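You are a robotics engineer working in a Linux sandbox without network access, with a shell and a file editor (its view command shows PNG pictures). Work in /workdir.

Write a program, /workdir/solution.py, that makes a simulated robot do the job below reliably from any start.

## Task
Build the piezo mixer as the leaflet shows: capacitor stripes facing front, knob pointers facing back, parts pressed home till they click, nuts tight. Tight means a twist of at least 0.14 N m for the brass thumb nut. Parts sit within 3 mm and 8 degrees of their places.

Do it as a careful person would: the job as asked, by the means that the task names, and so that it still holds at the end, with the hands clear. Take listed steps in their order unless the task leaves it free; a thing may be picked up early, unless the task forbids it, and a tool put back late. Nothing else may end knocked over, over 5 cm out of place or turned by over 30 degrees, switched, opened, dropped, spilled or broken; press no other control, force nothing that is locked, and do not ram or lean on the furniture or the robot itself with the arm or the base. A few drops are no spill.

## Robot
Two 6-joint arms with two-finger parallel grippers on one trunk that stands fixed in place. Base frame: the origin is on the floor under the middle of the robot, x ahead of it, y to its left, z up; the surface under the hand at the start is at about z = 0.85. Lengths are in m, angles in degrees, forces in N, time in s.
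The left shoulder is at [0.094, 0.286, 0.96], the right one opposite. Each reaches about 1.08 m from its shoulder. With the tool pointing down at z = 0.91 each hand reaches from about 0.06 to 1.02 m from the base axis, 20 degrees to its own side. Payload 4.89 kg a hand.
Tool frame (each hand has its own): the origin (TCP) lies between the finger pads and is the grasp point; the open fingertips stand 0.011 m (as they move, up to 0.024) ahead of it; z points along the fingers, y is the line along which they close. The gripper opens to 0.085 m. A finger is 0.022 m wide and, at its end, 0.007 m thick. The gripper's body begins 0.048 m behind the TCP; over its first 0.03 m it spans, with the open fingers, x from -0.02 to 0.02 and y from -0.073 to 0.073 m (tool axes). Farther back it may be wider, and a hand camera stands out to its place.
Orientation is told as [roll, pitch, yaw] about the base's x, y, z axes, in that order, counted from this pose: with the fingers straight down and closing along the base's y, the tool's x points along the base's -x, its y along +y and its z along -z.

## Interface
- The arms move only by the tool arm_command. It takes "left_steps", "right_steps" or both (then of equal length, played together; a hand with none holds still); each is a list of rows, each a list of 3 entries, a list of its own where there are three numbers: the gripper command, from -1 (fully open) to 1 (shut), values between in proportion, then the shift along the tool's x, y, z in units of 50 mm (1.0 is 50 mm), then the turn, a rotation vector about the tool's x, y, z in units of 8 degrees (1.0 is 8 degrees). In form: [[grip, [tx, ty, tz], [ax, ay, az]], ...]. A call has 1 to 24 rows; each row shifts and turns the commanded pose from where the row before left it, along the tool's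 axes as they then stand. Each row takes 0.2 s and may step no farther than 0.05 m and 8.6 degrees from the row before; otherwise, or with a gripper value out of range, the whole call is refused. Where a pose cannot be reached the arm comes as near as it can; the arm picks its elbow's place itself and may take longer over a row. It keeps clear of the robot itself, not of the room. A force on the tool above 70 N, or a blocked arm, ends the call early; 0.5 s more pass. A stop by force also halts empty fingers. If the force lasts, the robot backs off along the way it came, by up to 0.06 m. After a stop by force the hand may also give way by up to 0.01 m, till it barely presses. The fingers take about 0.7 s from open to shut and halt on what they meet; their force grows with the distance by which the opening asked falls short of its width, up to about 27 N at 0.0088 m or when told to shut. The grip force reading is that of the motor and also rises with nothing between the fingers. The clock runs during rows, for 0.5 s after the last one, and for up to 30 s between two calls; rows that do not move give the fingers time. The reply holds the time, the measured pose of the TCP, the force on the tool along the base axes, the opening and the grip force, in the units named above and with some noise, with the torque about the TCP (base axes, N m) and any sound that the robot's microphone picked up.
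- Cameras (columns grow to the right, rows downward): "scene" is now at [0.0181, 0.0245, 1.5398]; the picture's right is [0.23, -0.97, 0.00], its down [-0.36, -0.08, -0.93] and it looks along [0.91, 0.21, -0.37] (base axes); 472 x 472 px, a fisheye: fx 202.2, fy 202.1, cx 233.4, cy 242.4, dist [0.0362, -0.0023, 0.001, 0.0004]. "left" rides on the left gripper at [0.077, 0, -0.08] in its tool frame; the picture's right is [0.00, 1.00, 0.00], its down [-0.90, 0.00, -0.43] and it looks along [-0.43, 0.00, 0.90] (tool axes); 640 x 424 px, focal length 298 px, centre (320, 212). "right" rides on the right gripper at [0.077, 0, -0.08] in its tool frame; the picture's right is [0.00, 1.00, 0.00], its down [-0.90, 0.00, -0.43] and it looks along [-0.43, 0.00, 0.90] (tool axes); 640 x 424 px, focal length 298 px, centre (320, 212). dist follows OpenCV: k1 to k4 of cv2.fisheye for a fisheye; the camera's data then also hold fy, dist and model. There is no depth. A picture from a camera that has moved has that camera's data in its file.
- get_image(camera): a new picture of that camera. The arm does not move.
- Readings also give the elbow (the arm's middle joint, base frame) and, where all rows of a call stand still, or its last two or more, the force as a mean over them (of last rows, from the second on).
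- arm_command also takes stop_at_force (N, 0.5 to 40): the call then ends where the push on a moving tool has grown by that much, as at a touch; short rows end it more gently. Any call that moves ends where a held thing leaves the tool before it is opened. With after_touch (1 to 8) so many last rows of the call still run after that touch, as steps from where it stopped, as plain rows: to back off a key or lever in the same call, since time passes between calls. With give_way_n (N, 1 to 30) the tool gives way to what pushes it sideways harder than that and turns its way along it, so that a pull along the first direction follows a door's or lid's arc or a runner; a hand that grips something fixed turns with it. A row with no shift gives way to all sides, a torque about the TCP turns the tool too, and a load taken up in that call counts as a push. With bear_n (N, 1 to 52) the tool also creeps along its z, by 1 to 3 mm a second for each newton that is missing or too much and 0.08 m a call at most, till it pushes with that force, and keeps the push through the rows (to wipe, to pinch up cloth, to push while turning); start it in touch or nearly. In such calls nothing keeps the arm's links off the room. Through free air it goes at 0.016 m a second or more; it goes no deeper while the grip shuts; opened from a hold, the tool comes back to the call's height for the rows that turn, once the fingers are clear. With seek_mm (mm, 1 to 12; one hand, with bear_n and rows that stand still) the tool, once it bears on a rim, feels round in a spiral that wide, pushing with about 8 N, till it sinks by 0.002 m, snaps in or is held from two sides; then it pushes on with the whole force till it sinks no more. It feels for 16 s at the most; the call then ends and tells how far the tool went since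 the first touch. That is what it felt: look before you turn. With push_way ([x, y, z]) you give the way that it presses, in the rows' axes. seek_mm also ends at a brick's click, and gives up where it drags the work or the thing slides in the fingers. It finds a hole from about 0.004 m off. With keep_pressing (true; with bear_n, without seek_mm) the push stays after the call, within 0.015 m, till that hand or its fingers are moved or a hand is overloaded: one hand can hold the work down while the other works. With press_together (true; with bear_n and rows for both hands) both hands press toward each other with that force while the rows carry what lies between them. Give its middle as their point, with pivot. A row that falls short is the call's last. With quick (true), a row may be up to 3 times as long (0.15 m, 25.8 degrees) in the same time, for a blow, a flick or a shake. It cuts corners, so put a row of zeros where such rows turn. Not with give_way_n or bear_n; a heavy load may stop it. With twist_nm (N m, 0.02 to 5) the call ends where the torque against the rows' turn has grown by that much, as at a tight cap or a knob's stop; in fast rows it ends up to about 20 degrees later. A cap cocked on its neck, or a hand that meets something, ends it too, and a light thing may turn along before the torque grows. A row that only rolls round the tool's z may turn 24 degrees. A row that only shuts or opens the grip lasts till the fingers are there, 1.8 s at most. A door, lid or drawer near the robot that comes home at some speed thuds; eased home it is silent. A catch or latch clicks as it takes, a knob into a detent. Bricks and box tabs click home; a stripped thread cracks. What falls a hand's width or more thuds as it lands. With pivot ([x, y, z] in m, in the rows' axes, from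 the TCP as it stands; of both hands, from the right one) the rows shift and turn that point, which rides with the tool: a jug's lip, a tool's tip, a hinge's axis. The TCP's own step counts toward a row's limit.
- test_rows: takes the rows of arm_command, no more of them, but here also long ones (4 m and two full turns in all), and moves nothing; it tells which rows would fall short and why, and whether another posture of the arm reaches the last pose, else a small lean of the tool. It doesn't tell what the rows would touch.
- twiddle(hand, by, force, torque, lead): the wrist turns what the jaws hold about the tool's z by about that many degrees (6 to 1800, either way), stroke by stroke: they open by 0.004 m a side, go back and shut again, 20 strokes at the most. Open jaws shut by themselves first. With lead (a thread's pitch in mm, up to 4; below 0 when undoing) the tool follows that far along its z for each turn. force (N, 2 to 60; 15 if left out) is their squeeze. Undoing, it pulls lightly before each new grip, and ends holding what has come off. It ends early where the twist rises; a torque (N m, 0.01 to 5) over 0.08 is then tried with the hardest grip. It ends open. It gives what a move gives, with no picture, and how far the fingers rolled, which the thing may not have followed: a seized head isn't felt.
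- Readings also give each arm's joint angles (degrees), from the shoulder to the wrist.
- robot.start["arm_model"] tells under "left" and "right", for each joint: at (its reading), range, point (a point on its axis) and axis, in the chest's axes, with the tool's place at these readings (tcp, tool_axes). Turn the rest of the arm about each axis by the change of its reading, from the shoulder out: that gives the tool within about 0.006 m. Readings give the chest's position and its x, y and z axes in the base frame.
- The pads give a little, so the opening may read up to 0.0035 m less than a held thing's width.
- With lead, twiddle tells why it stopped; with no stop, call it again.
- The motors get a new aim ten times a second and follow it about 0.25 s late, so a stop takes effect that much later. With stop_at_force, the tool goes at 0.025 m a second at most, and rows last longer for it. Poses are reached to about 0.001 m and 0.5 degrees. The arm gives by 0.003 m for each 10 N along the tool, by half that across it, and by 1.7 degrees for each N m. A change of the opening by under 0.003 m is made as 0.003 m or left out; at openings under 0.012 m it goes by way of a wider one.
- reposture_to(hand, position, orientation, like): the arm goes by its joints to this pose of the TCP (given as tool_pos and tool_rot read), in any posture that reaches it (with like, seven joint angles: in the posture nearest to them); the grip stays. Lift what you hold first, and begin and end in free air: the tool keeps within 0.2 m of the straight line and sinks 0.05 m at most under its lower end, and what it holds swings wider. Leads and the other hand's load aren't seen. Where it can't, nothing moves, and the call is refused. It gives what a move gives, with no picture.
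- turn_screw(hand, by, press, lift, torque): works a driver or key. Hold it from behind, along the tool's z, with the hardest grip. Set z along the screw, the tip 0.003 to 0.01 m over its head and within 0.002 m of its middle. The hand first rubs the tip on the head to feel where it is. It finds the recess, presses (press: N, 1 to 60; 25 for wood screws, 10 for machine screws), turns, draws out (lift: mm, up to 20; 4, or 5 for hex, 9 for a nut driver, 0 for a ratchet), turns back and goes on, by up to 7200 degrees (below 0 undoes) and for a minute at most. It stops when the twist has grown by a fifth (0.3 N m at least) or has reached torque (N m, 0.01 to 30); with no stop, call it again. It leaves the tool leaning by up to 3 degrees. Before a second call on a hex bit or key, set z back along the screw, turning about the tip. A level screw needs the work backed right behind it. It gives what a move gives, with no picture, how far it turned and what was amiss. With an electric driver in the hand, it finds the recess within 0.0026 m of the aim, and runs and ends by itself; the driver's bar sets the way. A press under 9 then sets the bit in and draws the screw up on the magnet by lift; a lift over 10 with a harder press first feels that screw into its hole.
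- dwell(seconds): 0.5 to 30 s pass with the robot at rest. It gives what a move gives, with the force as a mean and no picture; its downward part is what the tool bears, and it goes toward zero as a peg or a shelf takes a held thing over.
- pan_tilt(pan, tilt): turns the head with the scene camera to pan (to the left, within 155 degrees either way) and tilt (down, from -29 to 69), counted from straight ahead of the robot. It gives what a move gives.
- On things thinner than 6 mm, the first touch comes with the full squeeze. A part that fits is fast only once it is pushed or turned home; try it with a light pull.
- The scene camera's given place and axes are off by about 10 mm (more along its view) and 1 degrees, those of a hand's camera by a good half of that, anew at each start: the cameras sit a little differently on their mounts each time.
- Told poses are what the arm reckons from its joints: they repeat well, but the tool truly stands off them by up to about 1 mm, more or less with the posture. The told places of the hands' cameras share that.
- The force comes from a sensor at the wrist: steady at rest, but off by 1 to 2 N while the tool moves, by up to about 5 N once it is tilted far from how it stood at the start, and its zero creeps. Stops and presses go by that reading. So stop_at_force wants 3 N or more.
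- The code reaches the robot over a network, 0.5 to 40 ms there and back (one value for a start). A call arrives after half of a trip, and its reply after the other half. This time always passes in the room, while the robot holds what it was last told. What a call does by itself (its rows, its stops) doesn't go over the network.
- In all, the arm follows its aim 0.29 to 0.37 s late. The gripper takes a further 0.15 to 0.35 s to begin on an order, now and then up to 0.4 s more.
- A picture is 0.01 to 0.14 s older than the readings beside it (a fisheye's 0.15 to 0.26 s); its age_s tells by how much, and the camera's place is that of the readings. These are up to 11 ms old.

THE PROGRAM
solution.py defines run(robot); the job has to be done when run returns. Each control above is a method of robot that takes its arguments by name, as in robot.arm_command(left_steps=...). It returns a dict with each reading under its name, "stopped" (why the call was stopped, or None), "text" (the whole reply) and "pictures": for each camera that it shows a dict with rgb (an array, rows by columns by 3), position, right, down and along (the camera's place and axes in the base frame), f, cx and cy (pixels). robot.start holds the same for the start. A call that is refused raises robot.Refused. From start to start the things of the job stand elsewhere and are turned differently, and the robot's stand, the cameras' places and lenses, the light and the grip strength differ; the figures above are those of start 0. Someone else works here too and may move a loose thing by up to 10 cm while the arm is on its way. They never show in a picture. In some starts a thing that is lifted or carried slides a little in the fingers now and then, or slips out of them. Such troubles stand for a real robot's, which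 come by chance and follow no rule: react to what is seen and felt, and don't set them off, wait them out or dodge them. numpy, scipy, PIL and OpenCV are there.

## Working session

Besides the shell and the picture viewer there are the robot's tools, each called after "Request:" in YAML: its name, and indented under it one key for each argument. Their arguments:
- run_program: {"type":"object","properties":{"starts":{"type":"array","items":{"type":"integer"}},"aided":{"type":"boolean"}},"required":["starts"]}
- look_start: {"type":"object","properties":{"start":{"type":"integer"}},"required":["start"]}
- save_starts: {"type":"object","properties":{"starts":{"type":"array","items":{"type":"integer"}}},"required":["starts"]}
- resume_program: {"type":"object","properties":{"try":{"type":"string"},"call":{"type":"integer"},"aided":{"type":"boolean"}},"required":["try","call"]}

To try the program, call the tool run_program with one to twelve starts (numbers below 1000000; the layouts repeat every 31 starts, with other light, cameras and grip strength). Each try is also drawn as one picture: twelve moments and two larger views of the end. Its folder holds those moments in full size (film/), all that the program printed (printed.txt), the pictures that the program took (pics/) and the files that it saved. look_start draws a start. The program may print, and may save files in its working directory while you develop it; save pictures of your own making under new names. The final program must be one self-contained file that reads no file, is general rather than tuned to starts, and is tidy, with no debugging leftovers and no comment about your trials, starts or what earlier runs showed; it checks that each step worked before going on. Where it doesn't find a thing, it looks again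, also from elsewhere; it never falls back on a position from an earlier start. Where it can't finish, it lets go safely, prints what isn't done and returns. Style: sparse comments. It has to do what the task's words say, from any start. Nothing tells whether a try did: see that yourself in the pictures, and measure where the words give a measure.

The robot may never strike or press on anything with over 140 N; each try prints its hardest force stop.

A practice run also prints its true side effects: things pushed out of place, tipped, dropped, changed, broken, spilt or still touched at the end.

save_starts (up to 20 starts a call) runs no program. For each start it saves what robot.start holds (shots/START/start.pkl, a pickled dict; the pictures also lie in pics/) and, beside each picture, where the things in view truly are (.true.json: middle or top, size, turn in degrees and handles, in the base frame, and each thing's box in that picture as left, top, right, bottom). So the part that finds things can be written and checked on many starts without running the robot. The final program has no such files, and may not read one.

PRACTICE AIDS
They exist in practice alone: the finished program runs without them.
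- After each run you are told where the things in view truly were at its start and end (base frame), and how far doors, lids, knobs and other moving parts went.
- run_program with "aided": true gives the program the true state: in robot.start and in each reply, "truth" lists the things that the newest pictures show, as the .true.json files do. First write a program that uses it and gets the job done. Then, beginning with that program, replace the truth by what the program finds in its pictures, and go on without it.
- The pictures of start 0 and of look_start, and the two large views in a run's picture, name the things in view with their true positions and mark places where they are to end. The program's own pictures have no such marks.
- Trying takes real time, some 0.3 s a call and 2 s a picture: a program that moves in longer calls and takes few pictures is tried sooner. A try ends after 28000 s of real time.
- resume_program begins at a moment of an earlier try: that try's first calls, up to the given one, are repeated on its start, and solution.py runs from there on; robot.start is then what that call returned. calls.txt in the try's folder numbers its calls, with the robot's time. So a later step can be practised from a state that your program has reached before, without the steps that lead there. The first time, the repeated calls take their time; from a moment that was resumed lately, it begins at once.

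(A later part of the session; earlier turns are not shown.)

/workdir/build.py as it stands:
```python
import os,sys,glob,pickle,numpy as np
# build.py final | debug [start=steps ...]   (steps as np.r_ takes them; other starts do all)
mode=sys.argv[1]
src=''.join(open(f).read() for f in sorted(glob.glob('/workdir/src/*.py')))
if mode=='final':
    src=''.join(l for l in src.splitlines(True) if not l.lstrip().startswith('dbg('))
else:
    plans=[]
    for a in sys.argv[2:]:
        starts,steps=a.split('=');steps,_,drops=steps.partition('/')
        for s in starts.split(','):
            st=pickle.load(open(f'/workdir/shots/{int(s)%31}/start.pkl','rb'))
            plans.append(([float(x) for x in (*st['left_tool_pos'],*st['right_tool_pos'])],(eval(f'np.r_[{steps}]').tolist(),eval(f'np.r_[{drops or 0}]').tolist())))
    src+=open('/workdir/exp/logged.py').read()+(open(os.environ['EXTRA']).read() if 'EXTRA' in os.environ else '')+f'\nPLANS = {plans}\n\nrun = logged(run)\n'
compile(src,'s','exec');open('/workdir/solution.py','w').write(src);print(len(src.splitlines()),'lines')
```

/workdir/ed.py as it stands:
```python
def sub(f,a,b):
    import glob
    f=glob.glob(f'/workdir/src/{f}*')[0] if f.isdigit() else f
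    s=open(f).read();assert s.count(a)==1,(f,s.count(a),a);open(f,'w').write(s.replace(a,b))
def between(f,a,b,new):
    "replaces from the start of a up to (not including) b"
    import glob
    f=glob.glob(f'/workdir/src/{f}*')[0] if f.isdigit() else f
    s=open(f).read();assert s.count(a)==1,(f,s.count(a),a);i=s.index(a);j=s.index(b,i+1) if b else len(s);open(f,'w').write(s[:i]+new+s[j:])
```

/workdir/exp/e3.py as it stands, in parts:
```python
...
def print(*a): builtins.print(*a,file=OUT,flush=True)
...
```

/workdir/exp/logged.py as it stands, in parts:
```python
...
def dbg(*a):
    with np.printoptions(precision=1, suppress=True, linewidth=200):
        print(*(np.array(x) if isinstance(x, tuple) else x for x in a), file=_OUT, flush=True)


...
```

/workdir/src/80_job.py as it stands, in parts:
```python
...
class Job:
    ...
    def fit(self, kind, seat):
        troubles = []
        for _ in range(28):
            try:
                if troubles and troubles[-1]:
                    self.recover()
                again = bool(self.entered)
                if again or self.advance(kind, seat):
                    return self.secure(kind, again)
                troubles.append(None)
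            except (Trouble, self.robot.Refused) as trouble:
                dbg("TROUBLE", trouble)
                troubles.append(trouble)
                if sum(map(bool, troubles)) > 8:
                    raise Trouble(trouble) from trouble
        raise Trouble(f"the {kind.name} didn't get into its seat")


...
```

View /workdir/tmp/a.png

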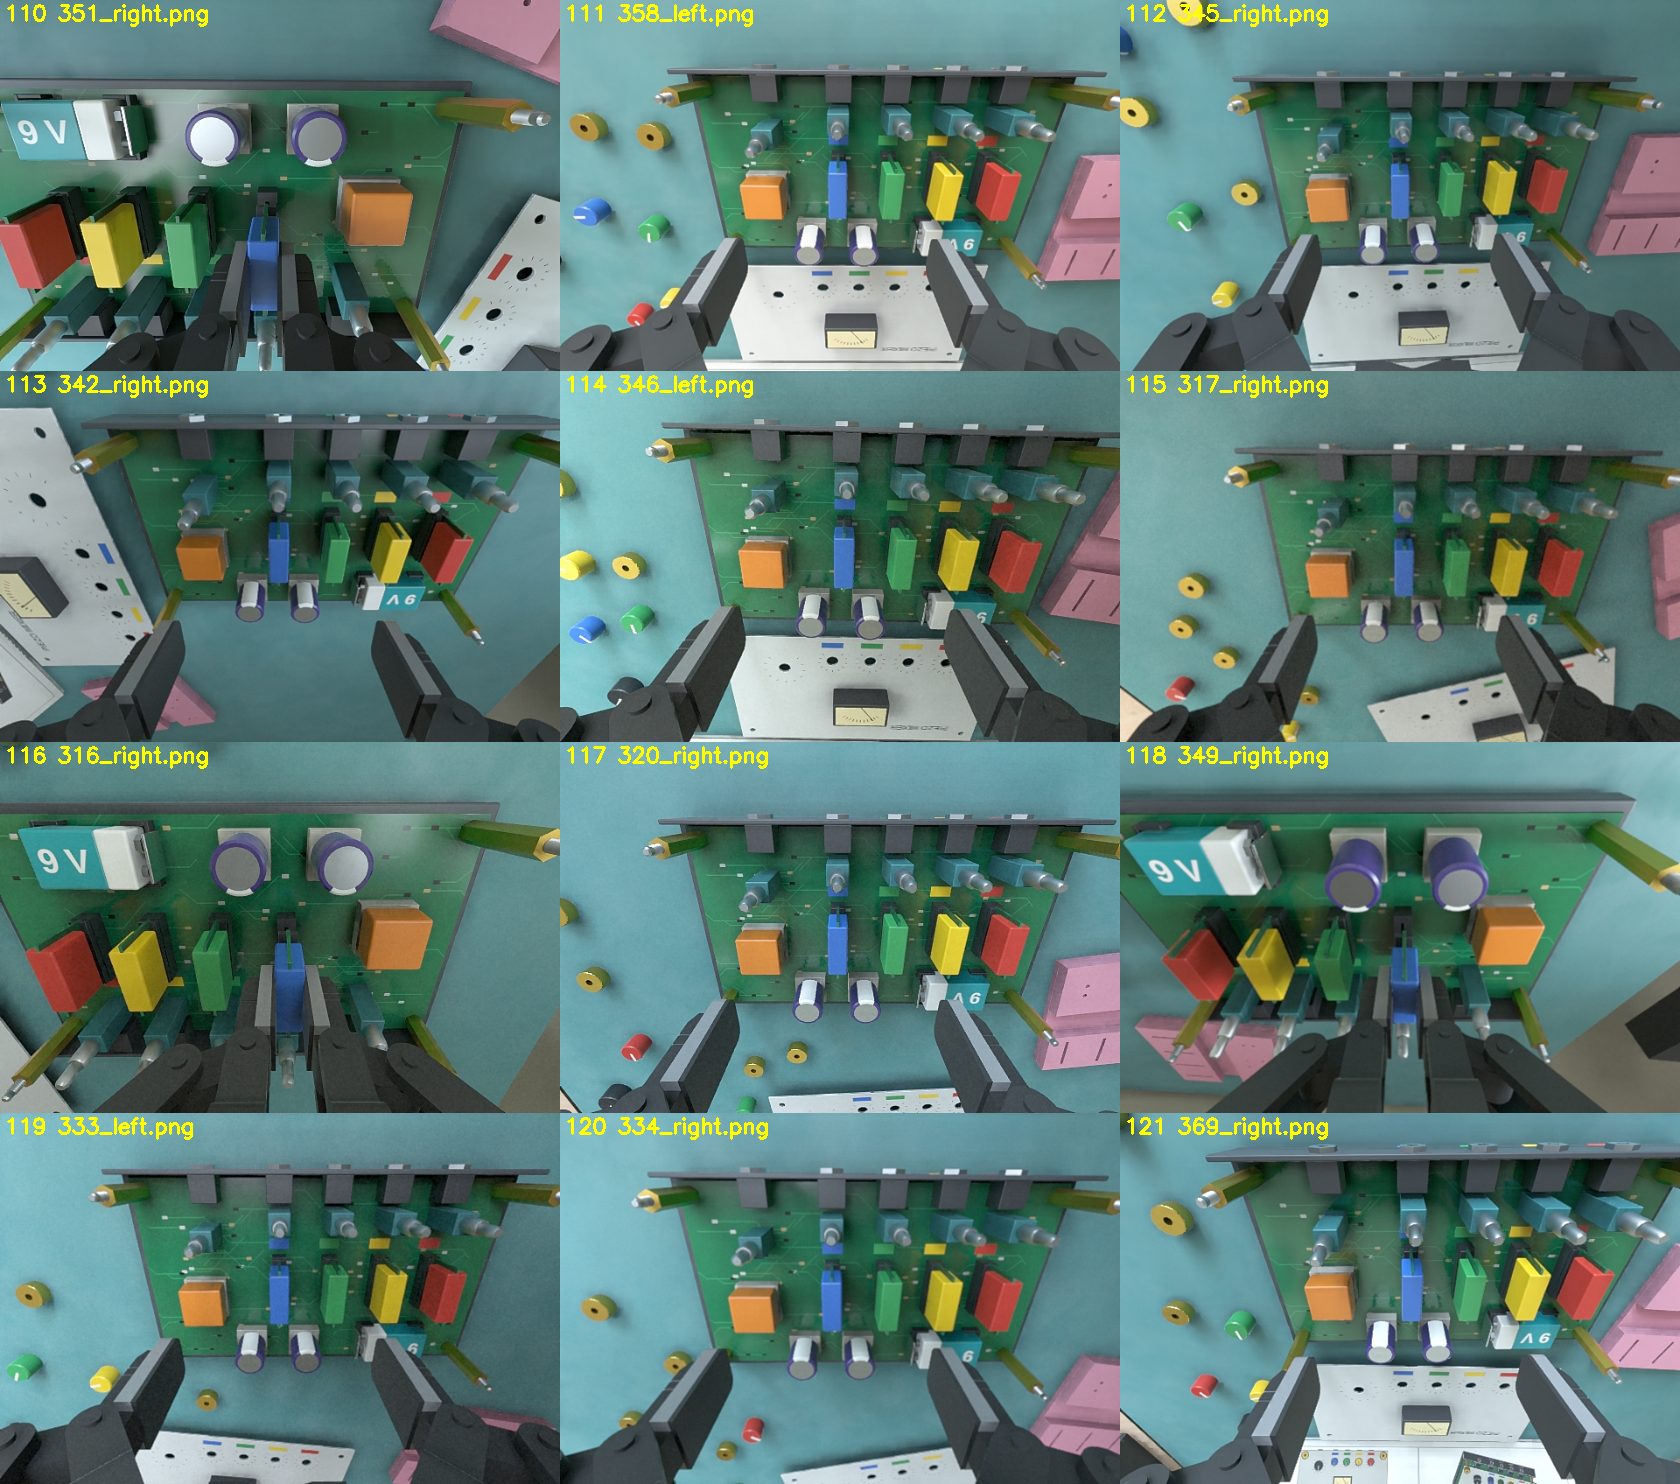

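```bash
cd /workdir; sed -n 1,50p src/10_kin.py; cat src/15_colour.py src/25_parts.py src/65_kinds.py
```

```text
import copy
import functools
import itertools
import math

import cv2
import numpy as np
from scipy.optimize import linear_sum_assignment
from scipy.spatial.transform import Rotation

MM = 0.001
TABLE = 0.85
EX, EY, EZ = np.eye(3)
DOWN = np.diag([-1.0, 1.0, -1.0])
SIDE = {"left": 1, "right": -1}
JOINT_LOW = np.array([-165, -90, 10, 15, 20, -171])
JOINT_HIGH = np.array([165, 107, 158, 240, 160, 171])


class Trouble(Exception):
    """A step didn't go as planned."""


def rot(axis, degrees):
    return cv2.Rodrigues(np.asarray(axis, float) * math.radians(degrees))[0]


def rotvec(R):
    return Rotation.from_matrix(R).as_rotvec(degrees=True)


def unit(v):
    return v / (np.linalg.norm(v, axis=-1, keepdims=True) + 1e-12)


def pose(p=(0, 0, 0), R=None):
    T = np.eye(4)
    T[:3, 3] = p
    if R is not None:
        T[:3, :3] = R
    return T


def inv(T):
    return pose(-T[:3, :3].T @ T[:3, 3], T[:3, :3].T)


def apply(T, points):
    return np.asarray(points) @ T[:3, :3].T + T[:3, 3]



# Colours relative to the mat's: redness, blueness and log brightness, then the lower triangle of their spread.
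PAINTS = {
    "mat": (-0.001, 0.001, 0.005, 0.015, 0, 0.013, 0.002, 0.004, 0.132),
    "pad": (0.136, 0.002, -0.569, 0.023, -0.002, 0.017, 0.219, 0.114, 0.422),
    "paper": (0.159, -0.007, 0.686, 0.013, -0.002, 0.013, 0, 0.003, 0.155),
    "black": (0.095, -0.01, -0.617, 0.071, 0.002, 0.035, 0.217, 0.017, 0.356),
    "board": (-0.145, -0.14, -0.489, 0.099, 0.03, 0.024, 0.108, -0.02, 0.256),
    "red": (0.535, -0.017, 0.037, 0.068, -0.003, 0.014, 0.004, 0.004, 0.157),
    "yellow": (0.271, -0.22, 0.427, 0.028, -0.029, 0.026, 0.027, 0.016, 0.161),
    "green": (-0.154, -0.185, -0.172, 0.047, 0.024, 0.023, 0.064, -0.022, 0.154),
    "blue": (-0.036, 0.214, -0.041, 0.031, -0.019, 0.029, 0.067, 0.026, 0.154),
    "white": (0.16, -0.018, 0.58, 0.024, 0.001, 0.022, 0.085, 0.062, 0.3),
    "steel": (0.083, -0.014, -0.089, 0.064, 0.004, 0.024, 0.303, 0.047, 0.271),
    "brass": (0.25, -0.156, -0.026, 0.064, -0.015, 0.03, 0.16, 0.076, 0.195),
    "teal": (-0.118, -0.002, -0.46, 0.072, 0.003, 0.029, 0.161, 0.244, 0.394),
    "purple": (0.214, 0.102, -0.056, 0.049, 0.025, 0.064, -0.108, -0.168, 0.223),
    "pin": (0.12, -0.015, 0.35, 0.05, 0, 0.02, 0.15, 0, 0.3),
    "lid": (0.15, -0.025, 0.1, 0.035, 0.01, 0.025, 0.1, 0, 0.25),
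    "orange": (0.417, -0.128, 0.285, 0.043, -0.02, 0.015, 0.049, -0.005, 0.151),
    "grey": (0.159, -0.007, 0.686, 0.013, -0.002, 0.013, 0, 0.003, 0.155),
    "cream": (0.196, -0.065, 0.805, 0.015, -0.004, 0.014, 0.005, 0.005, 0.16),
    "contacts": (0.151, -0.112, -0.17, 0.06, -0.02, 0.024, 0.089, 0.001, 0.194),
    "pink": (0.31, 0.031, 0.476, 0.016, 0, 0.012, -0.024, -0.012, 0.184),
}
PAINT = {name: index for index, name in enumerate(PAINTS)}
SHADED = ("red", "yellow", "green", "blue", "orange", "contacts")
BIN_LOW, BIN_STEP, BINS = np.float32([-0.7, -0.7, -2.4]), np.float32([0.0175, 0.0175, 0.15]), (96, 80, 28)


def likelihoods():
    """Log likelihoods of colour codes: for each paint, and for a pixel that probably shows that paint."""
    centres = BIN_LOW + BIN_STEP * (np.indices(BINS, np.float32).reshape(3, -1).T + 0.5)
    rows = []
    for name, numbers in PAINTS.items():
        root = np.zeros((3, 3))
        root[np.tril_indices(3)] = numbers[3:]
        lit, shaded = ((((centres - mean) @ np.linalg.inv(root).T) ** 2).sum(1)
                       for mean in (numbers[:3], np.multiply(numbers[:3], (1, 1.15, 1)) - 0.65 * EZ))
        density = (1 + lit / 4) ** -3.5 + 0.15 * (name in SHADED) * (1 + shaded / 7) ** -3.5
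        rows.append(0.075 / root.diagonal().prod() * density)
    rows = np.float32(rows)
    rows[PAINT["lid"]] += 0.4 * rows[PAINT["mat"]]  # The lid is a mirror.
    other = 0.1 * rows.mean(0) + 0.02
    return np.log(rows + 0.5 * other), np.log(0.8 * rows + other)


LIKELIHOOD, GROUND = likelihoods()


def disc(radius):
    return cv2.getStructuringElement(cv2.MORPH_ELLIPSE, (2 * radius + 1, 2 * radius + 1))


def mat_tint(rgb):
    """The mat's colour, with green as 1, in a picture that shows much of it."""
    rgb = rgb[rgb[..., 1] > 35] + 1
    ratio = rgb / rgb[:, 1:2]
    ratio = ratio[(np.abs(np.log(ratio) - (-0.5, 0, 0)) < 0.27).all(1)]
    return np.median(ratio, 0) if len(ratio) > 1000 else np.float32([0.6, 1, 1])


def colour_features(rgb, tint):
    """Each pixel's colour relative to that of the mat around it."""
    rgb = cv2.GaussianBlur(rgb, (0, 0), 0.6) / np.float32(tint)
    total = rgb.sum(2) + 25
    chroma, level = (rgb[..., ::2] - rgb[..., 1:2]) / total[..., None], np.log(total)
    mat = cv2.erode(np.float32(np.abs(chroma).max(2) < 0.04), disc(2))
    small = cv2.resize(np.dstack([mat * level, mat]), None, fx=0.125, fy=0.125, interpolation=cv2.INTER_AREA)
    near = cv2.GaussianBlur(small, (0, 0), 4) + 0.05 * cv2.GaussianBlur(small, (0, 0), 16)
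    near += 0.01 * small.mean((0, 1)) + np.float32([1e-4 * level.mean(), 1e-4])
    return np.dstack([chroma, level - cv2.resize(near[..., 0] / near[..., 1], level.shape[::-1])])


def colour_codes(rgb, tint):
    bins = ((colour_features(rgb, tint) - BIN_LOW) / BIN_STEP).astype(np.int32)
    return np.ravel_multi_index(np.moveaxis(bins, 2, 0), BINS, mode="clip").astype(np.int32)


# Shapes in mm. The chassis' x runs to the mixer's right, its y to the back; z starts at the table.
COLOURS = ("red", "yellow", "green", "blue")
CHANNEL_X = dict(zip(COLOURS, (-80, -44, -8, 28)))
BOARD, SOCKET_TOP, SLOT_TOP, POST_TOP, STUD_TOP, SHAFT_TOP = 17.6, 25.6, 26.6, 59.6, 71.3, 73.3
CAP_SOCKETS = ((8, 52), (50, 52))
MODULE_SOCKET = (82, 12)
BATTERY_BAY = (-62, 52)
POSTS = ((-117, -62), (117, -62), (117, 62), (-117, 62))
SHAFTS = {**{c: (x, -46) for c, x in CHANNEL_X.items()}, "black": (74, -36)}
ACROSS = pose(R=np.array([EY, EZ, EX]).T)
NUT_OVER = pose(10 * MM * EZ, rot(EX, 180))
LENS = pose((0.077, 0, -0.08), np.array([[0, -0.9031, -0.4295], [1, 0, 0], [0, -0.4295, 0.9031]]))


def chassis_solids():
    solids = [box(0, 0, 260, 150, 0, 14, "black"), box(0, 0, 250, 140.3, 16, BOARD, "board"),
              box(0, -73.5, 260, 3, 14, 35, "black")]
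    for colour, x in CHANNEL_X.items():
        solids += [box(x, 0, 10.2, 40, BOARD, SLOT_TOP, "black"), patch(x, -27.5, 14, 7, BOARD, colour),
                   patch(x, 0, 1.8, 30, SLOT_TOP, "black")]
    for x, y in CAP_SOCKETS:
        solids += [box(x, y, 24.2, 24.2, BOARD, SOCKET_TOP, "white")]
        solids += [spot(x, y + dy, 2.3, SOCKET_TOP, "black") for dy in (-5, 5)]
    x, y = MODULE_SOCKET
    solids += [box(x, y, 30.3, 30.3, BOARD, SOCKET_TOP, "white")]
    solids += [spot(x + dx, y + dy, 2.3, SOCKET_TOP, "black") for dx in (-9, 9) for dy in (-9, 9)]
    x, y = BATTERY_BAY
    for end in (-1, 1):
        solids += [box(x + 25.8 * end, y, 2, 31, BOARD, 24.4, "black")]
        solids += [box(x + 20 * end, y + dy, 12, 2, BOARD, 24.4, "black") for dy in (-14.6, 14.6)]
    solids += [box(x + 27.6, y, 1.4, 22, BOARD, 33.6, "steel")]
    for x, y in POSTS:
        solids += [drum(x, y, 11, BOARD, POST_TOP, "brass", 6), drum(x, y, 4.5, POST_TOP, STUD_TOP, "steel")]
    for x, y in SHAFTS.values():
        solids += [box(x, y, 13, 13, BOARD, 49.4, "teal"), drum(x, y, 8, 49.4, 62, "steel"),
                   drum(x, y, 5.8, 62, SHAFT_TOP, "steel"), box(x, -64, 16, 16, BOARD, 33.6, "black")]
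    return solids


def panel_solids():
    solids = [box(0, 0, 260.2, 150, 0.4, 2, "grey"), box(0, 6, 53, 29.9, 2, 21.6, "black"),
              patch(0, 6, 48.3, 26.3, 21.6, "cream")]
    solids += [spot(x, y, 6, 2, "black") for x, y in POSTS]
    solids += [spot(x, y, 10.6, 2, "black") for x, y in SHAFTS.values()]
    return solids + [patch(x, -66, 20, 6, 2, colour) for colour, x in CHANNEL_X.items()]


def battery_solids():
    return [box(-6.8, 0, 31.6, 26.2, 0.1, 16.9, "teal"), box(15.75, 0, 13.5, 26.2, 0.1, 16.9, "white"),
            box(24.5, 0, 3, 18, 5.5, 11.5, "steel", seen=False)]


def capacitor_solids():
    """The stripe faces -y; z starts at the can's foot."""
    arc = [(11 * math.sin(a), -11 * math.cos(a)) for a in np.radians(np.linspace(-32, 32, 5))]
    return [drum(0, 0, 21.2, 0, 24, "purple"), Solid([*arc, (4.5, -7.2), (-4.5, -7.2)], 0.3, 24.9, "white"),
            spot(0, 0, 17.2, 24.9, "lid"),
            drum(0, -5, 1.8, -7, 0, "pin", seen=False), drum(0, 5, 1.8, -7, 0, "pin", seen=False)]


def module_solids():
    pins = [drum(x, y, 1.8, -7, 0, "brass", seen=False) for x in (-9, 9) for y in (-9, 9)]
    return [box(0, 0, 27.7, 27.7, 0.5, 16, "orange"), *pins]


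def card_solids(colour):
    """The faces lie along x; z starts at the collar's foot."""
    return [box(0, 0, 11.55, 34, 6.7, 27.85, colour), box(0, 0, 8.5, 38.6, 0, 2.9, "black"),
            box(0, 0, 1.6, 39, 2.2, 26.8, "board"), box(0, 0, 1.6, 29.4, -7.1, 1, "contacts")]


def nut_solids():
    hole = spot(0, 0, 5.5, 10, "black")
    return [drum(0, 0, 20, 0, 10, "brass"), hole, hole.moved(NUT_OVER)]


def knob_solids(colour, across):
    """The pointer faces +y."""
    return [drum(0, 0, across, 0, 14.5, colour), drum(0, 0, across - 1.4, 12, 15.55, colour),
            patch(0, across / 4 - 0.1, 2.5, across / 2 + 0.2, 15.7, "white"),
            box(0, across / 2 - 0.6, 2.5, 2, 2, 15.6, "white"), drum(0, 0, 6, -0.05, 1, "black", seen=False)]


def rack_solids():
    slits = [patch(x, 41.5, 2, 30, 14, "black") for x in (-49.5, -16.5, 16.5, 49.5)]
    return [box(0, 0, 136, 124, 0, 3, "pink"), box(0, -35.5, 136, 53, 3, 14, "pink"),
            box(0, 41, 136, 42, 3, 14, "pink"), *slits]


def finger_reach(opening):
    """How far the fingertips stand ahead of the TCP."""
    return (np.sqrt(57.5**2 - (opening / MM / 2 - 5.5) ** 2) - 33) * MM


def fingertip_solids(opening):
    half, tip = opening / MM / 2, finger_reach(opening) / MM
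    corner = [(6 + 5 * math.cos(a), tip - 5 + 5 * math.sin(a)) for a in np.radians((0, 30, 60, 90))]
    outline = [(-11, tip - 37.5), (11, tip - 37.5), *corner, *[(-x, z) for x, z in corner[::-1]]]
    upright = pose(R=rot(EX, 90))
    layers = ((half, half + 1.4), (half + 1.4, half + 6.6))
    return [Solid(outline, *sorted((s * a, s * b)), "pad", at=upright) for s in (-1, 1) for a, b in layers]


def finger_solids(opening, shut=None):
    """Both fingers with their links, as they sweep from opening to shut; the first four are the fingertips."""
    shut = opening if shut is None else shut
    inner, half, tip, back = shut / MM / 2, opening / MM / 2, finger_reach(shut) / MM, finger_reach(opening) / MM
    layers = ((11, [(inner, back - 38), (half + 8, back - 38), (half + 7, tip), (inner, tip)]),
              (10, [(half + 6, back - 47), (half + 31, back - 47), (half + 10, back - 13), (half + 6, back - 10)]),
              (14, [(inner, back - 51), (half + 32, back - 57), (half + 31, back - 47), (half + 22, back - 33),
                    (inner, back - 37)]),
              (20, [(6, -90), (62, -90), (max(62, half + 31), -72), (half + 31, back - 54), (inner, back - 50),
                    (6, -70)]))
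    return [Solid(hull(np.array(outline) * (s, 1)), -width, width, "pad", at=ACROSS)
            for width, outline in layers for s in (-1, 1)]


def body_solids():
    return [box(0, 0, 60, 76, -142, -68, "pad"), drum(0, 0, 78, -150, -90, "pad"),
            box(-38, 0, 26, 32, -117, -78, "pad"), box(0, 0, 30, 30, -28, 2, "pad", at=LENS),
            box(55, 0, 60, 16, -125, -95, "pad")]


def on_chassis(place, height, yaw=0):
    return pose(np.r_[place, height] * MM, rot(EZ, yaw))


class Kind:
    """A kind of part: how it is held, how its seat takes it and which turns of it are alike.

    Above its seat it first touches at the height rim; the fingertips stay above floor in its own frame (mm).
    Parts that never lie upright have grasps to give them to the other hand with.
    """

    def __init__(self, name, form, pinches, floor, rim, turns=(0,), lean=25, force=27, give=None):
        self.name, self.form, self.grasps, self.give = name, form, Grasps(pinches), give
        self.floor, self.rim, self.lean, self.force = (EZ, floor * MM), rim * MM, lean, force
        self.turns = [pose(R=rot(EZ, turn)) for turn in turns]

    def steep(self, grasps):
        """Costs of grasps for putting the part in."""
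        lean = np.degrees(np.arccos(np.clip(-grasps[:, 2, 2], -1, 1)))
        return np.where(lean < self.lean + 1, lean / 25, np.inf)


def leaflet_steps():
    """The parts and their seats on the chassis, in the leaflet's order."""
    upright, on_side, on_head = np.eye(3), rot(EX, 90), rot(EX, 180)
    rolled = [upright, *(on_side @ rot(EZ, angle) for angle in range(0, 360, 60)), on_head]
    battery = Kind("battery", Form(battery_solids(), "teal", 4.5, [upright, on_side, rot(EY, -90)], by_marks=print_up),
                   flat_pinches(EY, 26, 10, 8), 7, 6)
    beside_stripe = ((range(70, 111, 10), 0), ((0, 180), 1), (range(250, 291, 10), 2))
    capacitor = Kind("capacitor", Form(capacitor_solids(), "purple", 3.5, rolled, spin=1, by_marks=striped),
                     [p for angles, cost in beside_stripe
                      for height, deep, more in ((13, 10, 0), (16, 6, 1), (19, 5, 2.5))
                      for p in round_pinches(21.3, height, deep, cost + more, angles)], 3, 7,
                     give=Grasps(round_pinches(21.3, -4, 8, angles=range(0, 360, 5)), [0]))
    module = Kind("module", Form(module_solids(), "orange", 4.5, [upright, on_side, on_head], by_marks=pins_down),
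                  [p for axis in (EX, EY) for p in flat_pinches(axis, 27.8, 8, 8) + flat_pinches(axis, 27.8, 11, 3, 1)],
                  2.5, 6.6, range(0, 360, 90))
    panel = Kind("panel", Form(panel_solids(), "grey", 8, stand=12),
                 flat_pinches(EX, 53, 12, 8, y=6), 5, 13.7, lean=35, force=8)
    nut = Kind("nut", Form(nut_solids(), "brass", 3, [upright, on_side], yaw=0), round_pinches(20, 5, 3), 2, 9.8,
               range(0, 360, 30), lean=0, force=8)
    steps = [(battery, on_chassis(BATTERY_BAY, BOARD + 0.7))]
    steps += [(capacitor, on_chassis(place, SOCKET_TOP + 0.4)) for place in CAP_SOCKETS]
    steps += [(module, on_chassis(MODULE_SOCKET, SOCKET_TOP + 0.4))]
    for colour, x in CHANNEL_X.items():
        sides = flat_pinches(EY, 39, 15.7, 8) + flat_pinches(EY, 39, 15.7, 2.5, 1)
        card = Kind(f"{colour} card", Form(card_solids(colour), colour, 4, [rot(EY, 90), on_head]),
                    flat_pinches(EX, 11.6, 19.7, 7) + sides, 4.7, 6.5, (0, 180), give=Grasps(sides, range(-15, 16, 5)))
        steps += [(card, on_chassis((x, 0), SLOT_TOP + 0.7))]
    steps += [(panel, on_chassis((0, 0), POST_TOP - 0.4))]
    steps += [(nut, on_chassis(place, POST_TOP + 1.7)) for place in POSTS]
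    for colour, place in SHAFTS.items():
        across = 27.4 if colour == "black" else 19.4
        form = Form(knob_solids(colour, across), colour, 3, rolled, spin=1,
                    by_marks=functools.partial(pointed, across / 2))
        knob = Kind(f"{colour} knob", form, round_pinches(across, 8, 5), 3, 10.2, force=19)
        steps += [(knob, on_chassis(place, POST_TOP + 3.5))]
    return steps
```

```bash
cd /workdir && cat src/40_find.py
```

```text
COMPASS = unit(np.array([c for c in itertools.product((-1, 0, 1), repeat=3) if np.abs(c).sum() % 2]))
SPINS = np.array([pose(R=rot(EZ, angle)) for angle in range(0, 360, 4)])


class Form:
    """What a kind of thing looks like, and how it can lie: turned by one of rests, the usual one first."""

    def __init__(self, solids, paint, step, rests=(np.eye(3),), spin=0, yaw=1, stand=0, by_marks=None):
        self.shape, self.sketch = Shape(solids, min(2, step / 2), step / 2), Shape(solids, step, step)
        self.paint, self.rests = PAINT[paint], rests
        self.spin, self.yaw, self.stand, self.by_marks = spin, yaw, stand * MM, by_marks
        self.middle, self.radius = self.shape.middle, self.shape.radius
        self.large = self.radius > 0.05
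        if self.large:
            self.shape.drop_covered_skin()
            self.sketch.drop_covered_skin()
        self.body = Shape([s for s in solids if s.seen], 99, 1.5 * step).points
        self.details = Shape([s for s in solids if not s.seen], 99, 1) if spin else None
        main = self.sketch.skin[self.sketch.paints == self.paint]
        self.area, self.heart = main[:, 6].sum() / (1.5 if self.large else 3), main[:, :3].mean(0)

    def gap(self, poses, ground, pins=False):
        """How far the thing is above the table, or its body (else its pins) above the relief of what lies there."""
        poses = np.reshape(poses, (-1, 4, 4))
        gap = (poses[:, 2, :3] @ self.shape.outer.T).min(1) + poses[:, 2, 3] - TABLE
        if ground is None:
            return gap
        points = (self.shape.outer if pins else self.body) @ poses[:, :3, :3].transpose(0, 2, 1) + poses[:, None, :3, 3]
        inner = 0.85 * points + 0.15 * points.mean(1, keepdims=True)
        return np.minimum(gap, (points[..., 2] - ground.under(inner, 0)).min(1))

    def rested(self, poses, ground=None, level=True):
        """The poses set on the ground; those that aren't level may stay a little above it, or stand on their pins."""
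        gap, wanted = self.gap(poses, ground), self.stand
        if not level:
            wanted = np.clip(gap, 0, np.maximum(2 * self.stand + 4 * MM, gap - self.gap(poses, ground, True) + MM))
        return shifted(poses, (wanted - gap)[:, None] * EZ)

    def at(self, centres, turns):
        poses = np.tile(np.eye(4), (len(turns), 1, 1))
        poses[:, :3, :3], poses[:, :3, 3] = turns, centres - turns @ self.middle
        return poses

    def lying(self, point, rests, step, ground=None):
        """Level poses at a point, at every so many degrees."""
        turns = np.array([rot(EZ, yaw) @ rest for rest in rests for yaw in range(0, 360, step)])
        return self.rested(self.at(point, turns), ground)

    def tumbled(self, point, mm, count, ground):
        """Random poses about a point; large things only lean a little."""
        turns = Rotation.random(count, RANDOM)
        if self.large:
            turns = Rotation.from_euler("zyx", RANDOM.normal(0, (360, 10, 10), (count, 3)), degrees=True)
        poses = self.at(point + RANDOM.normal(0, mm * MM, (count, 3)), turns.as_matrix())
        return self.rested(poses, ground, level=False)

    def play(self, mm, degrees, level):
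        """How far a pose may be off: mm and degrees along the base's axes, then degrees about its own axis."""
        free, tilt = not level or self.stand > 0, min(degrees, 0.1 * mm / self.radius)
        return np.array([mm, mm, free * min(mm, 3 + 7 * self.large),
                         free * tilt, free * tilt, self.yaw * degrees, 2 * self.spin * degrees])

    def settled(self, T, ground):
        """The pose set level on the ground if it nearly is, and whether it is."""
        up = T[2, :3]
        level = max([*np.eye(3), *-np.eye(3), self.spin * unit(up * (1, 1, 0))], key=up.dot)
        upright = self.at(apply(T, self.middle), (T[:3, :3] @ Rotation.align_vectors(up, level)[0].as_matrix())[None])
        if level @ up > math.cos(math.radians(6)) and abs(self.gap(upright, ground)[0] - self.stand) < 3 * MM:
            return self.rested(upright, ground)[0], True
        return T, False


def evidence(views, shape, poses):
    return sum(np.array(view.evidence(shape, poses)) for view in views)


def likeness(views, form, T):
    """The mean log odds of a thing's pixels, from -2 to 2, and their number."""
    odds, area = evidence(views, form.shape, T)[:, 0]
    return odds / (area + 20), area


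def quality(views, form, T, found):
    return found + 0.2 * likeness(views, form, T)[0]


def climb(merit, form, seeds, play, ground=None):
    """The pose that small steps up in merit lead to, and its merit; play gives the first steps, as Form.play does."""
    poses, value = seeds, merit(seeds)
    for keep, scale in ((24, 1), (16, 0.8), (10, 0.6), (6, 0.4), (3, 0.3), (2, 0.2), (1, 0.12), (1, 0.07)):
        best = np.argsort(-value)[:keep]
        poses, value = poses[best], value[best]
        parents = np.repeat(poses, 240 // keep, 0)
        noise = RANDOM.standard_normal((len(parents), 7)) * play * scale
        turn, spin = (Rotation.from_rotvec(v, degrees=True).as_matrix() for v in (noise[:, 3:6], noise[:, 6:] * EZ))
        centres = parents[:, :3, :3] @ form.middle + parents[:, :3, 3] + MM * noise[:, :3]
        children = form.at(centres, turn @ parents[:, :3, :3] @ spin)
        if ground is not None:
            children = form.rested(children, ground, level=play[2] == 0)
        values = np.c_[value, merit(children).reshape(len(poses), -1)]
        family = np.concatenate([poses[:, None], children.reshape(len(poses), -1, 4, 4)], 1)
        poses, value = family[np.arange(len(poses)), values.argmax(1)], values.max(1)
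    return poses[0], value[0]


def information(form, T, play, axes=np.eye(3)):
    """A play as climb takes it, as an information matrix in the thing's axes."""
    into = adjoint(inv(T) @ pose(apply(T, form.middle), axes))
    covariance = into @ np.linalg.inv(spread(np.maximum(play[:3], 0.05), np.maximum(play[3:6], 0.03))) @ into.T
    covariance[5, 5] += math.radians(play[6]) ** 2
    return np.linalg.inv(covariance)


def sightings(views, form):
    """Points where the views show patches of a thing's main colour, the best first."""
    found = []
    for view in views:
        odds = LIKELIHOOD[form.paint].take(view.code) - view.ground
        mask = (odds > 1) & (view.depth < 0.6) & ~np.isin(view.paint, (PAINT["pad"], PAINT["paper"]))
        mask = cv2.morphologyEx(np.uint8(mask), cv2.MORPH_OPEN, np.ones((2, 2), np.uint8))
        count, label, _, centres = cv2.connectedComponentsWithStats(cv2.dilate(mask, disc(3)))
        for area, centre in zip(np.bincount(label[mask > 0], minlength=count)[1:], centres[1:]):
            ray = view.camera[:3, :3] @ np.r_[(centre - view.centre) / view.f, 1]
            depth = view.depth[int(centre[1]), int(centre[0])] - 0.01 / max(-ray[2], 0.1)
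            share = area * (depth / view.f) ** 2 / form.area
            if 0.06 < share < 3 and unit(ray)[2] < -0.5:
                found.append((abs(math.log(share)), view.camera[:3, 3] + depth * ray))
    points = []
    for _, point in sorted(found, key=lambda f: f[0]):
        if all(np.linalg.norm(point - other) > form.radius for other in points):
            points.append(point)
    return points


def pose_near(views, form, point, ground=None):
    """The likeliest pose of a thing whose colour shows at a point, its share of edges found, and whether it's level."""
    step = 0.2 * form.radius / MM
    flat, free = form.play(step, 10, True) * (1, 1, 0, 0, 0, 1, 1), form.play(step, 12, False)

    def colours(poses):
        return evidence(views, form.sketch, poses)[0]

    def judged(T, handicap):
        T, level = form.settled(T, ground)
        T, found = refit(views, form, T, form.play(2, 3, level))
        return found + 0.7 * colours(T)[0] / most - (handicap if level else 0.15), T, found, level

    tries = []
    for rank, (_, rests) in enumerate(itertools.groupby(form.rests, lambda rest: round(rest[2, 2]))):
        seeds = form.lying(point, list(rests), 20)
        seeds = form.rested(shifted(seeds, seeds[:, :3, :3] @ (form.middle - form.heart)), ground)
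        tries.append((*climb(colours, form, seeds, flat, ground), 0.06 * rank))
    if ground is not None or form.stand:
        for seeds in (np.array([T for T, _, _ in tries]), form.tumbled(point, step, 600, ground)):
            T, _ = climb(colours, form, seeds, free, ground)
            tries.append((*climb(colours, form, T[None], free / 2, ground), 0.15))
    tries.sort(key=lambda t: -t[1])
    like, area = likeness(views, form, tries[0][0])
    most = max(abs(tries[0][1]), 0.8 * area) + 1
    best = max((judged(T, handicap) for T, _, handicap in tries[:3]), key=lambda fit: fit[0])
    if ground is not None and not form.large and like > 0 and best[2] < 0.6 + 0.2 * (not best[3]):
        more = [judged(T, 0.15) for T in by_outline(views, form, tries[0][0], step, ground)]
        best = max(best, *more, key=lambda fit: fit[0])
    return best[1:]


def by_outline(views, form, T, step, ground):
    """A few poses near T, turned any way, that suit the edges of the nearest views as well as their colours."""
    middle, play = apply(T, form.middle), form.play(step, 12, False)
    views = sorted(views, key=lambda view: np.linalg.norm(view.camera[:3, 3] - middle))[:2]
    like, area = likeness(views, form, T)

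    def merit(poses):
        near, shown = sum(np.array(view.outline(form.sketch, poses)) for view in views)
        return evidence(views, form.sketch, poses)[0] / (max(like, 0.8) * area + 1) + 1.5 * near / (shown + 10)

    seeds = form.tumbled(middle, step / 2, 2400, ground)
    groups = (seeds[:, :3, 2] @ COMPASS.T).argmax(1)
    tops = [climb(merit, form, seeds[groups == k], play / 2, ground) for k in range(len(COMPASS))]
    return [climb(merit, form, T[None], play / 3, ground)[0] for T, _ in sorted(tops, key=lambda top: -top[1])[:4]]


def refit(views, form, T, play, axes=np.eye(3), any_spin=False):
    """The pose near T that best fits the pictures' edges and colours, and the share of its edges that are found."""
    prior = information(form, T, play, axes)

    def merit(fit):
        off = pose_twist(inv(T) @ fit[0])
        return quality(views, form, *fit) - 0.008 * off @ prior @ off

    fits = [fit_edges(views, form.shape, at, prior, (1.5, 0.8), T) for at in leaps(views, form.shape, T, prior)]
    best = max(fits, key=merit)
    if any_spin and form.spin:
        turned = best[0] @ SPINS[evidence(views, form.shape, best[0] @ SPINS)[0].argmax()]
        turned = refit(views, form, turned, play * np.r_[[0.4] * 6, 1], axes)
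        best = max(best, turned, key=lambda fit: quality(views, form, *fit))
    return (form.by_marks(views, best[0]), best[1]) if any_spin and form.by_marks else best


def bore_down(radius, views, T):
    """A knob's pose, turned end for end if the views show its dark bore and its white pointer swapped."""
    face, votes = np.array([[(x, y, 0) for x in range(-7, 8)] for y in range(-7, 8)]) * radius * MM / 13, 0
    for end, height in ((1, 15.7 * MM), (-1, 0)):
        for light in on_face(views, apply(T, face + height * EZ), end * T[:3, 2], lightness):
            votes += end * (np.percentile(light, (2, 50, 98)) @ (1, -2, 1))
    return T if votes > -0.2 else T @ pose(15.6 * MM * EZ, rot(EY, 180))


def pointed(radius, views, T):
    """A knob's pose, right way up and turned to where its white pointer is, if the views show that on its top."""
    T = bore_down(radius, views, T)
    strip = np.array([(x, y * radius, 15.7) for x in np.linspace(-4, 4, 33) for y in np.linspace(0.15, 0.85, 12)]) * MM
    turns = T @ np.array([pose(R=rot(EZ, angle)) for angle in range(360)])
    lines = [np.zeros(360)]
    for white in on_face(views, np.array([apply(turn, strip) for turn in turns]), T[:3, 2], whiteness):
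        white = white.reshape(360, 33, 12)
        rise = white[:, 3:] - white[:, :-3]
        ridge = rise[:, :-10] - rise[:, 10:]
        lines.append((ridge.mean(2) - 0.5 * ridge.std(2)).max(1))
    best = max(lines, key=np.max)
    return turns[best.argmax()] if best.max() > 50 else T


def print_up(views, T):
    """The battery's pose, turned over if the views show that its print is on the other side."""
    label = np.array([[(x, y, 17) for x in range(-18, 5, 2)] for y in range(-5, 6)]) * MM

    def printed(at):
        samples = on_face(views, apply(at, label), at[:3, 2], whiteness)
        return max([np.diff(np.log(white + 20)).std() - 0.07 for white in samples], default=0)

    return max(T, T @ pose(17 * MM * EZ, rot(EX, 180)), key=printed)


def lid_up(views, T):
    """A capacitor's pose, turned end for end if the views show its purple foot and its lid swapped."""
    face, votes = np.array([[(x, y, 0) for x in range(-5, 6)] for y in range(-5, 6)]) * MM, 0
    for end, height in ((1, 24.9 * MM), (-1, 0)):
        for blue in on_face(views, apply(T, face + height * EZ), end * T[:3, 2], blueness):
            votes += end * (int(np.median(blue) < 0.002) - int(np.median(blue) > 0.035))
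    turned = T @ pose(24.5 * MM * EZ, rot(EY, 180))
    return turned if votes < 0 and apply(turned, -4 * MM * EZ)[2] > TABLE else T


def striped(views, T):
    """A capacitor's pose, right way up and turned to where the views show the stripe lap over the rim of its lid."""
    T, angles = lid_up(views, T), np.radians([range(360)])
    ring = np.dstack([9.6 * np.sin(angles), -9.6 * np.cos(angles), 24.9 + 0 * angles]) * MM
    turns, arcs = np.arange(-25, 26), [np.zeros(1)]
    for white in on_face(views, apply(T, ring), T[:3, 2], whiteness):
        rise = np.roll(white[0], -5) - np.roll(white[0], 5)
        arcs += [rise[turns - half] - rise[turns + half] for half in range(29, 36)]
    best = max(arcs, key=np.max)
    return T @ pose(R=rot(EZ, turns[best.argmax()])) if best.max() > 120 else T


def pins_down(views, T):
    """The module's pose, turned over if the views show its pins, as four dark specks, on the other face."""
    near = np.array(list(itertools.product(range(-2, 3), range(-2, 3), [0])))
    grid, votes = np.array([near + (x, y, 0) for x in (-9, 0, 9) for y in (-9, 0, 9)]) * MM, 0
    for end, height in ((1, 16.5 * MM), (-1, 0)):
        for dark in on_face(views, apply(T, grid + height * EZ), end * T[:3, 2], specks):
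            pins = np.median(dark[[0, 2, 6, 8]].max(1)) - np.median(dark[[1, 3, 4, 5, 7]].max(1))
            votes += end * (3 * int(pins > 0.08) - int(pins < 0.03))
    return T @ pose(16.5 * MM * EZ, rot(EX, 180)) if votes > 0 else T


def specks(view):
    return cv2.morphologyEx(np.log(view.rgb[..., 0] + 20), cv2.MORPH_BLACKHAT, disc(3))


def whiteness(view):
    return view.rgb.min(2)


def lightness(view):
    return np.log((view.rgb.min(2) + 20) * (view.rgb.max(2) + 20))


def blueness(view):
    return colour_features(view.rgb, view.tint)[..., 1]


def on_face(views, points, normal, measure):
    """A measure of colour at a grid of points on a face, for each view that has it in plain sight."""
    samples = []
    for view in views:
        local = apply(inv(view.camera), points)
        px = np.float32(view.pixels(local))
        free = view.inside(px) & (cv2.remap(view.depth, px, None, cv2.INTER_NEAREST) > local[..., 2] - 6 * MM)
        if free.mean() > 0.97 and unit(view.camera[:3, 3] - points[0, 0]) @ normal > 0.28:
            samples.append(cv2.remap(np.float32(measure(view)), px, None, cv2.INTER_LINEAR))
    return samples


def right_way_round(views, form, T, play):
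    """Refines the pose of a round thing that lies on its side; its small details tell which end is which."""
    fits, heart = [], form.heart * EZ
    for angle in (0, 180):
        at, found = refit(views, form, T @ pose(heart, rot(EX, angle)) @ pose(-heart), play, any_spin=True)
        odds, area = evidence(views, form.details, at @ SPINS)
        best = (evidence(views, form.shape, at @ SPINS)[0] + 3 * odds).argmax()
        fits.append((found + 0.2 * odds[best] / (area[best] + 5), at @ SPINS[best]))
        dbg("  end", f"f{found:.2f} pins {odds[best] / (area[best] + 5):.2f}")
    return max(fits, key=lambda fit: fit[0])[1]
```

```bash
cd /workdir && export OMP_NUM_THREADS=1 PYTHONPATH=/workdir:$PYTHONPATH; python - <<'EOF'
from ed import *
sub('80','''                dbg("TROUBLE", trouble)
''','''                dbg("TROUBLE", trouble)
                print(f"Setback with the {kind.name}: {trouble}.")
''')
EOF
python build.py final && python lint.py && cp solution.py tmp/final_028.py && rm -rf tmp/src_028 && cp -r src tmp/src_028; python -c "import solution"; head -12 solution.py; diff tmp/final_027.py solution.py
```

```text
2267 lines
max line 120 0 over 120; 0 over 130
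[]
import copy
import functools
import itertools
import math

import cv2
import numpy as np
from scipy.optimize import linear_sum_assignment
from scipy.spatial.transform import Rotation

MM = 0.001
TABLE = 0.85
2248a2249
>                 print(f"Setback with the {kind.name}: {trouble}.")
```

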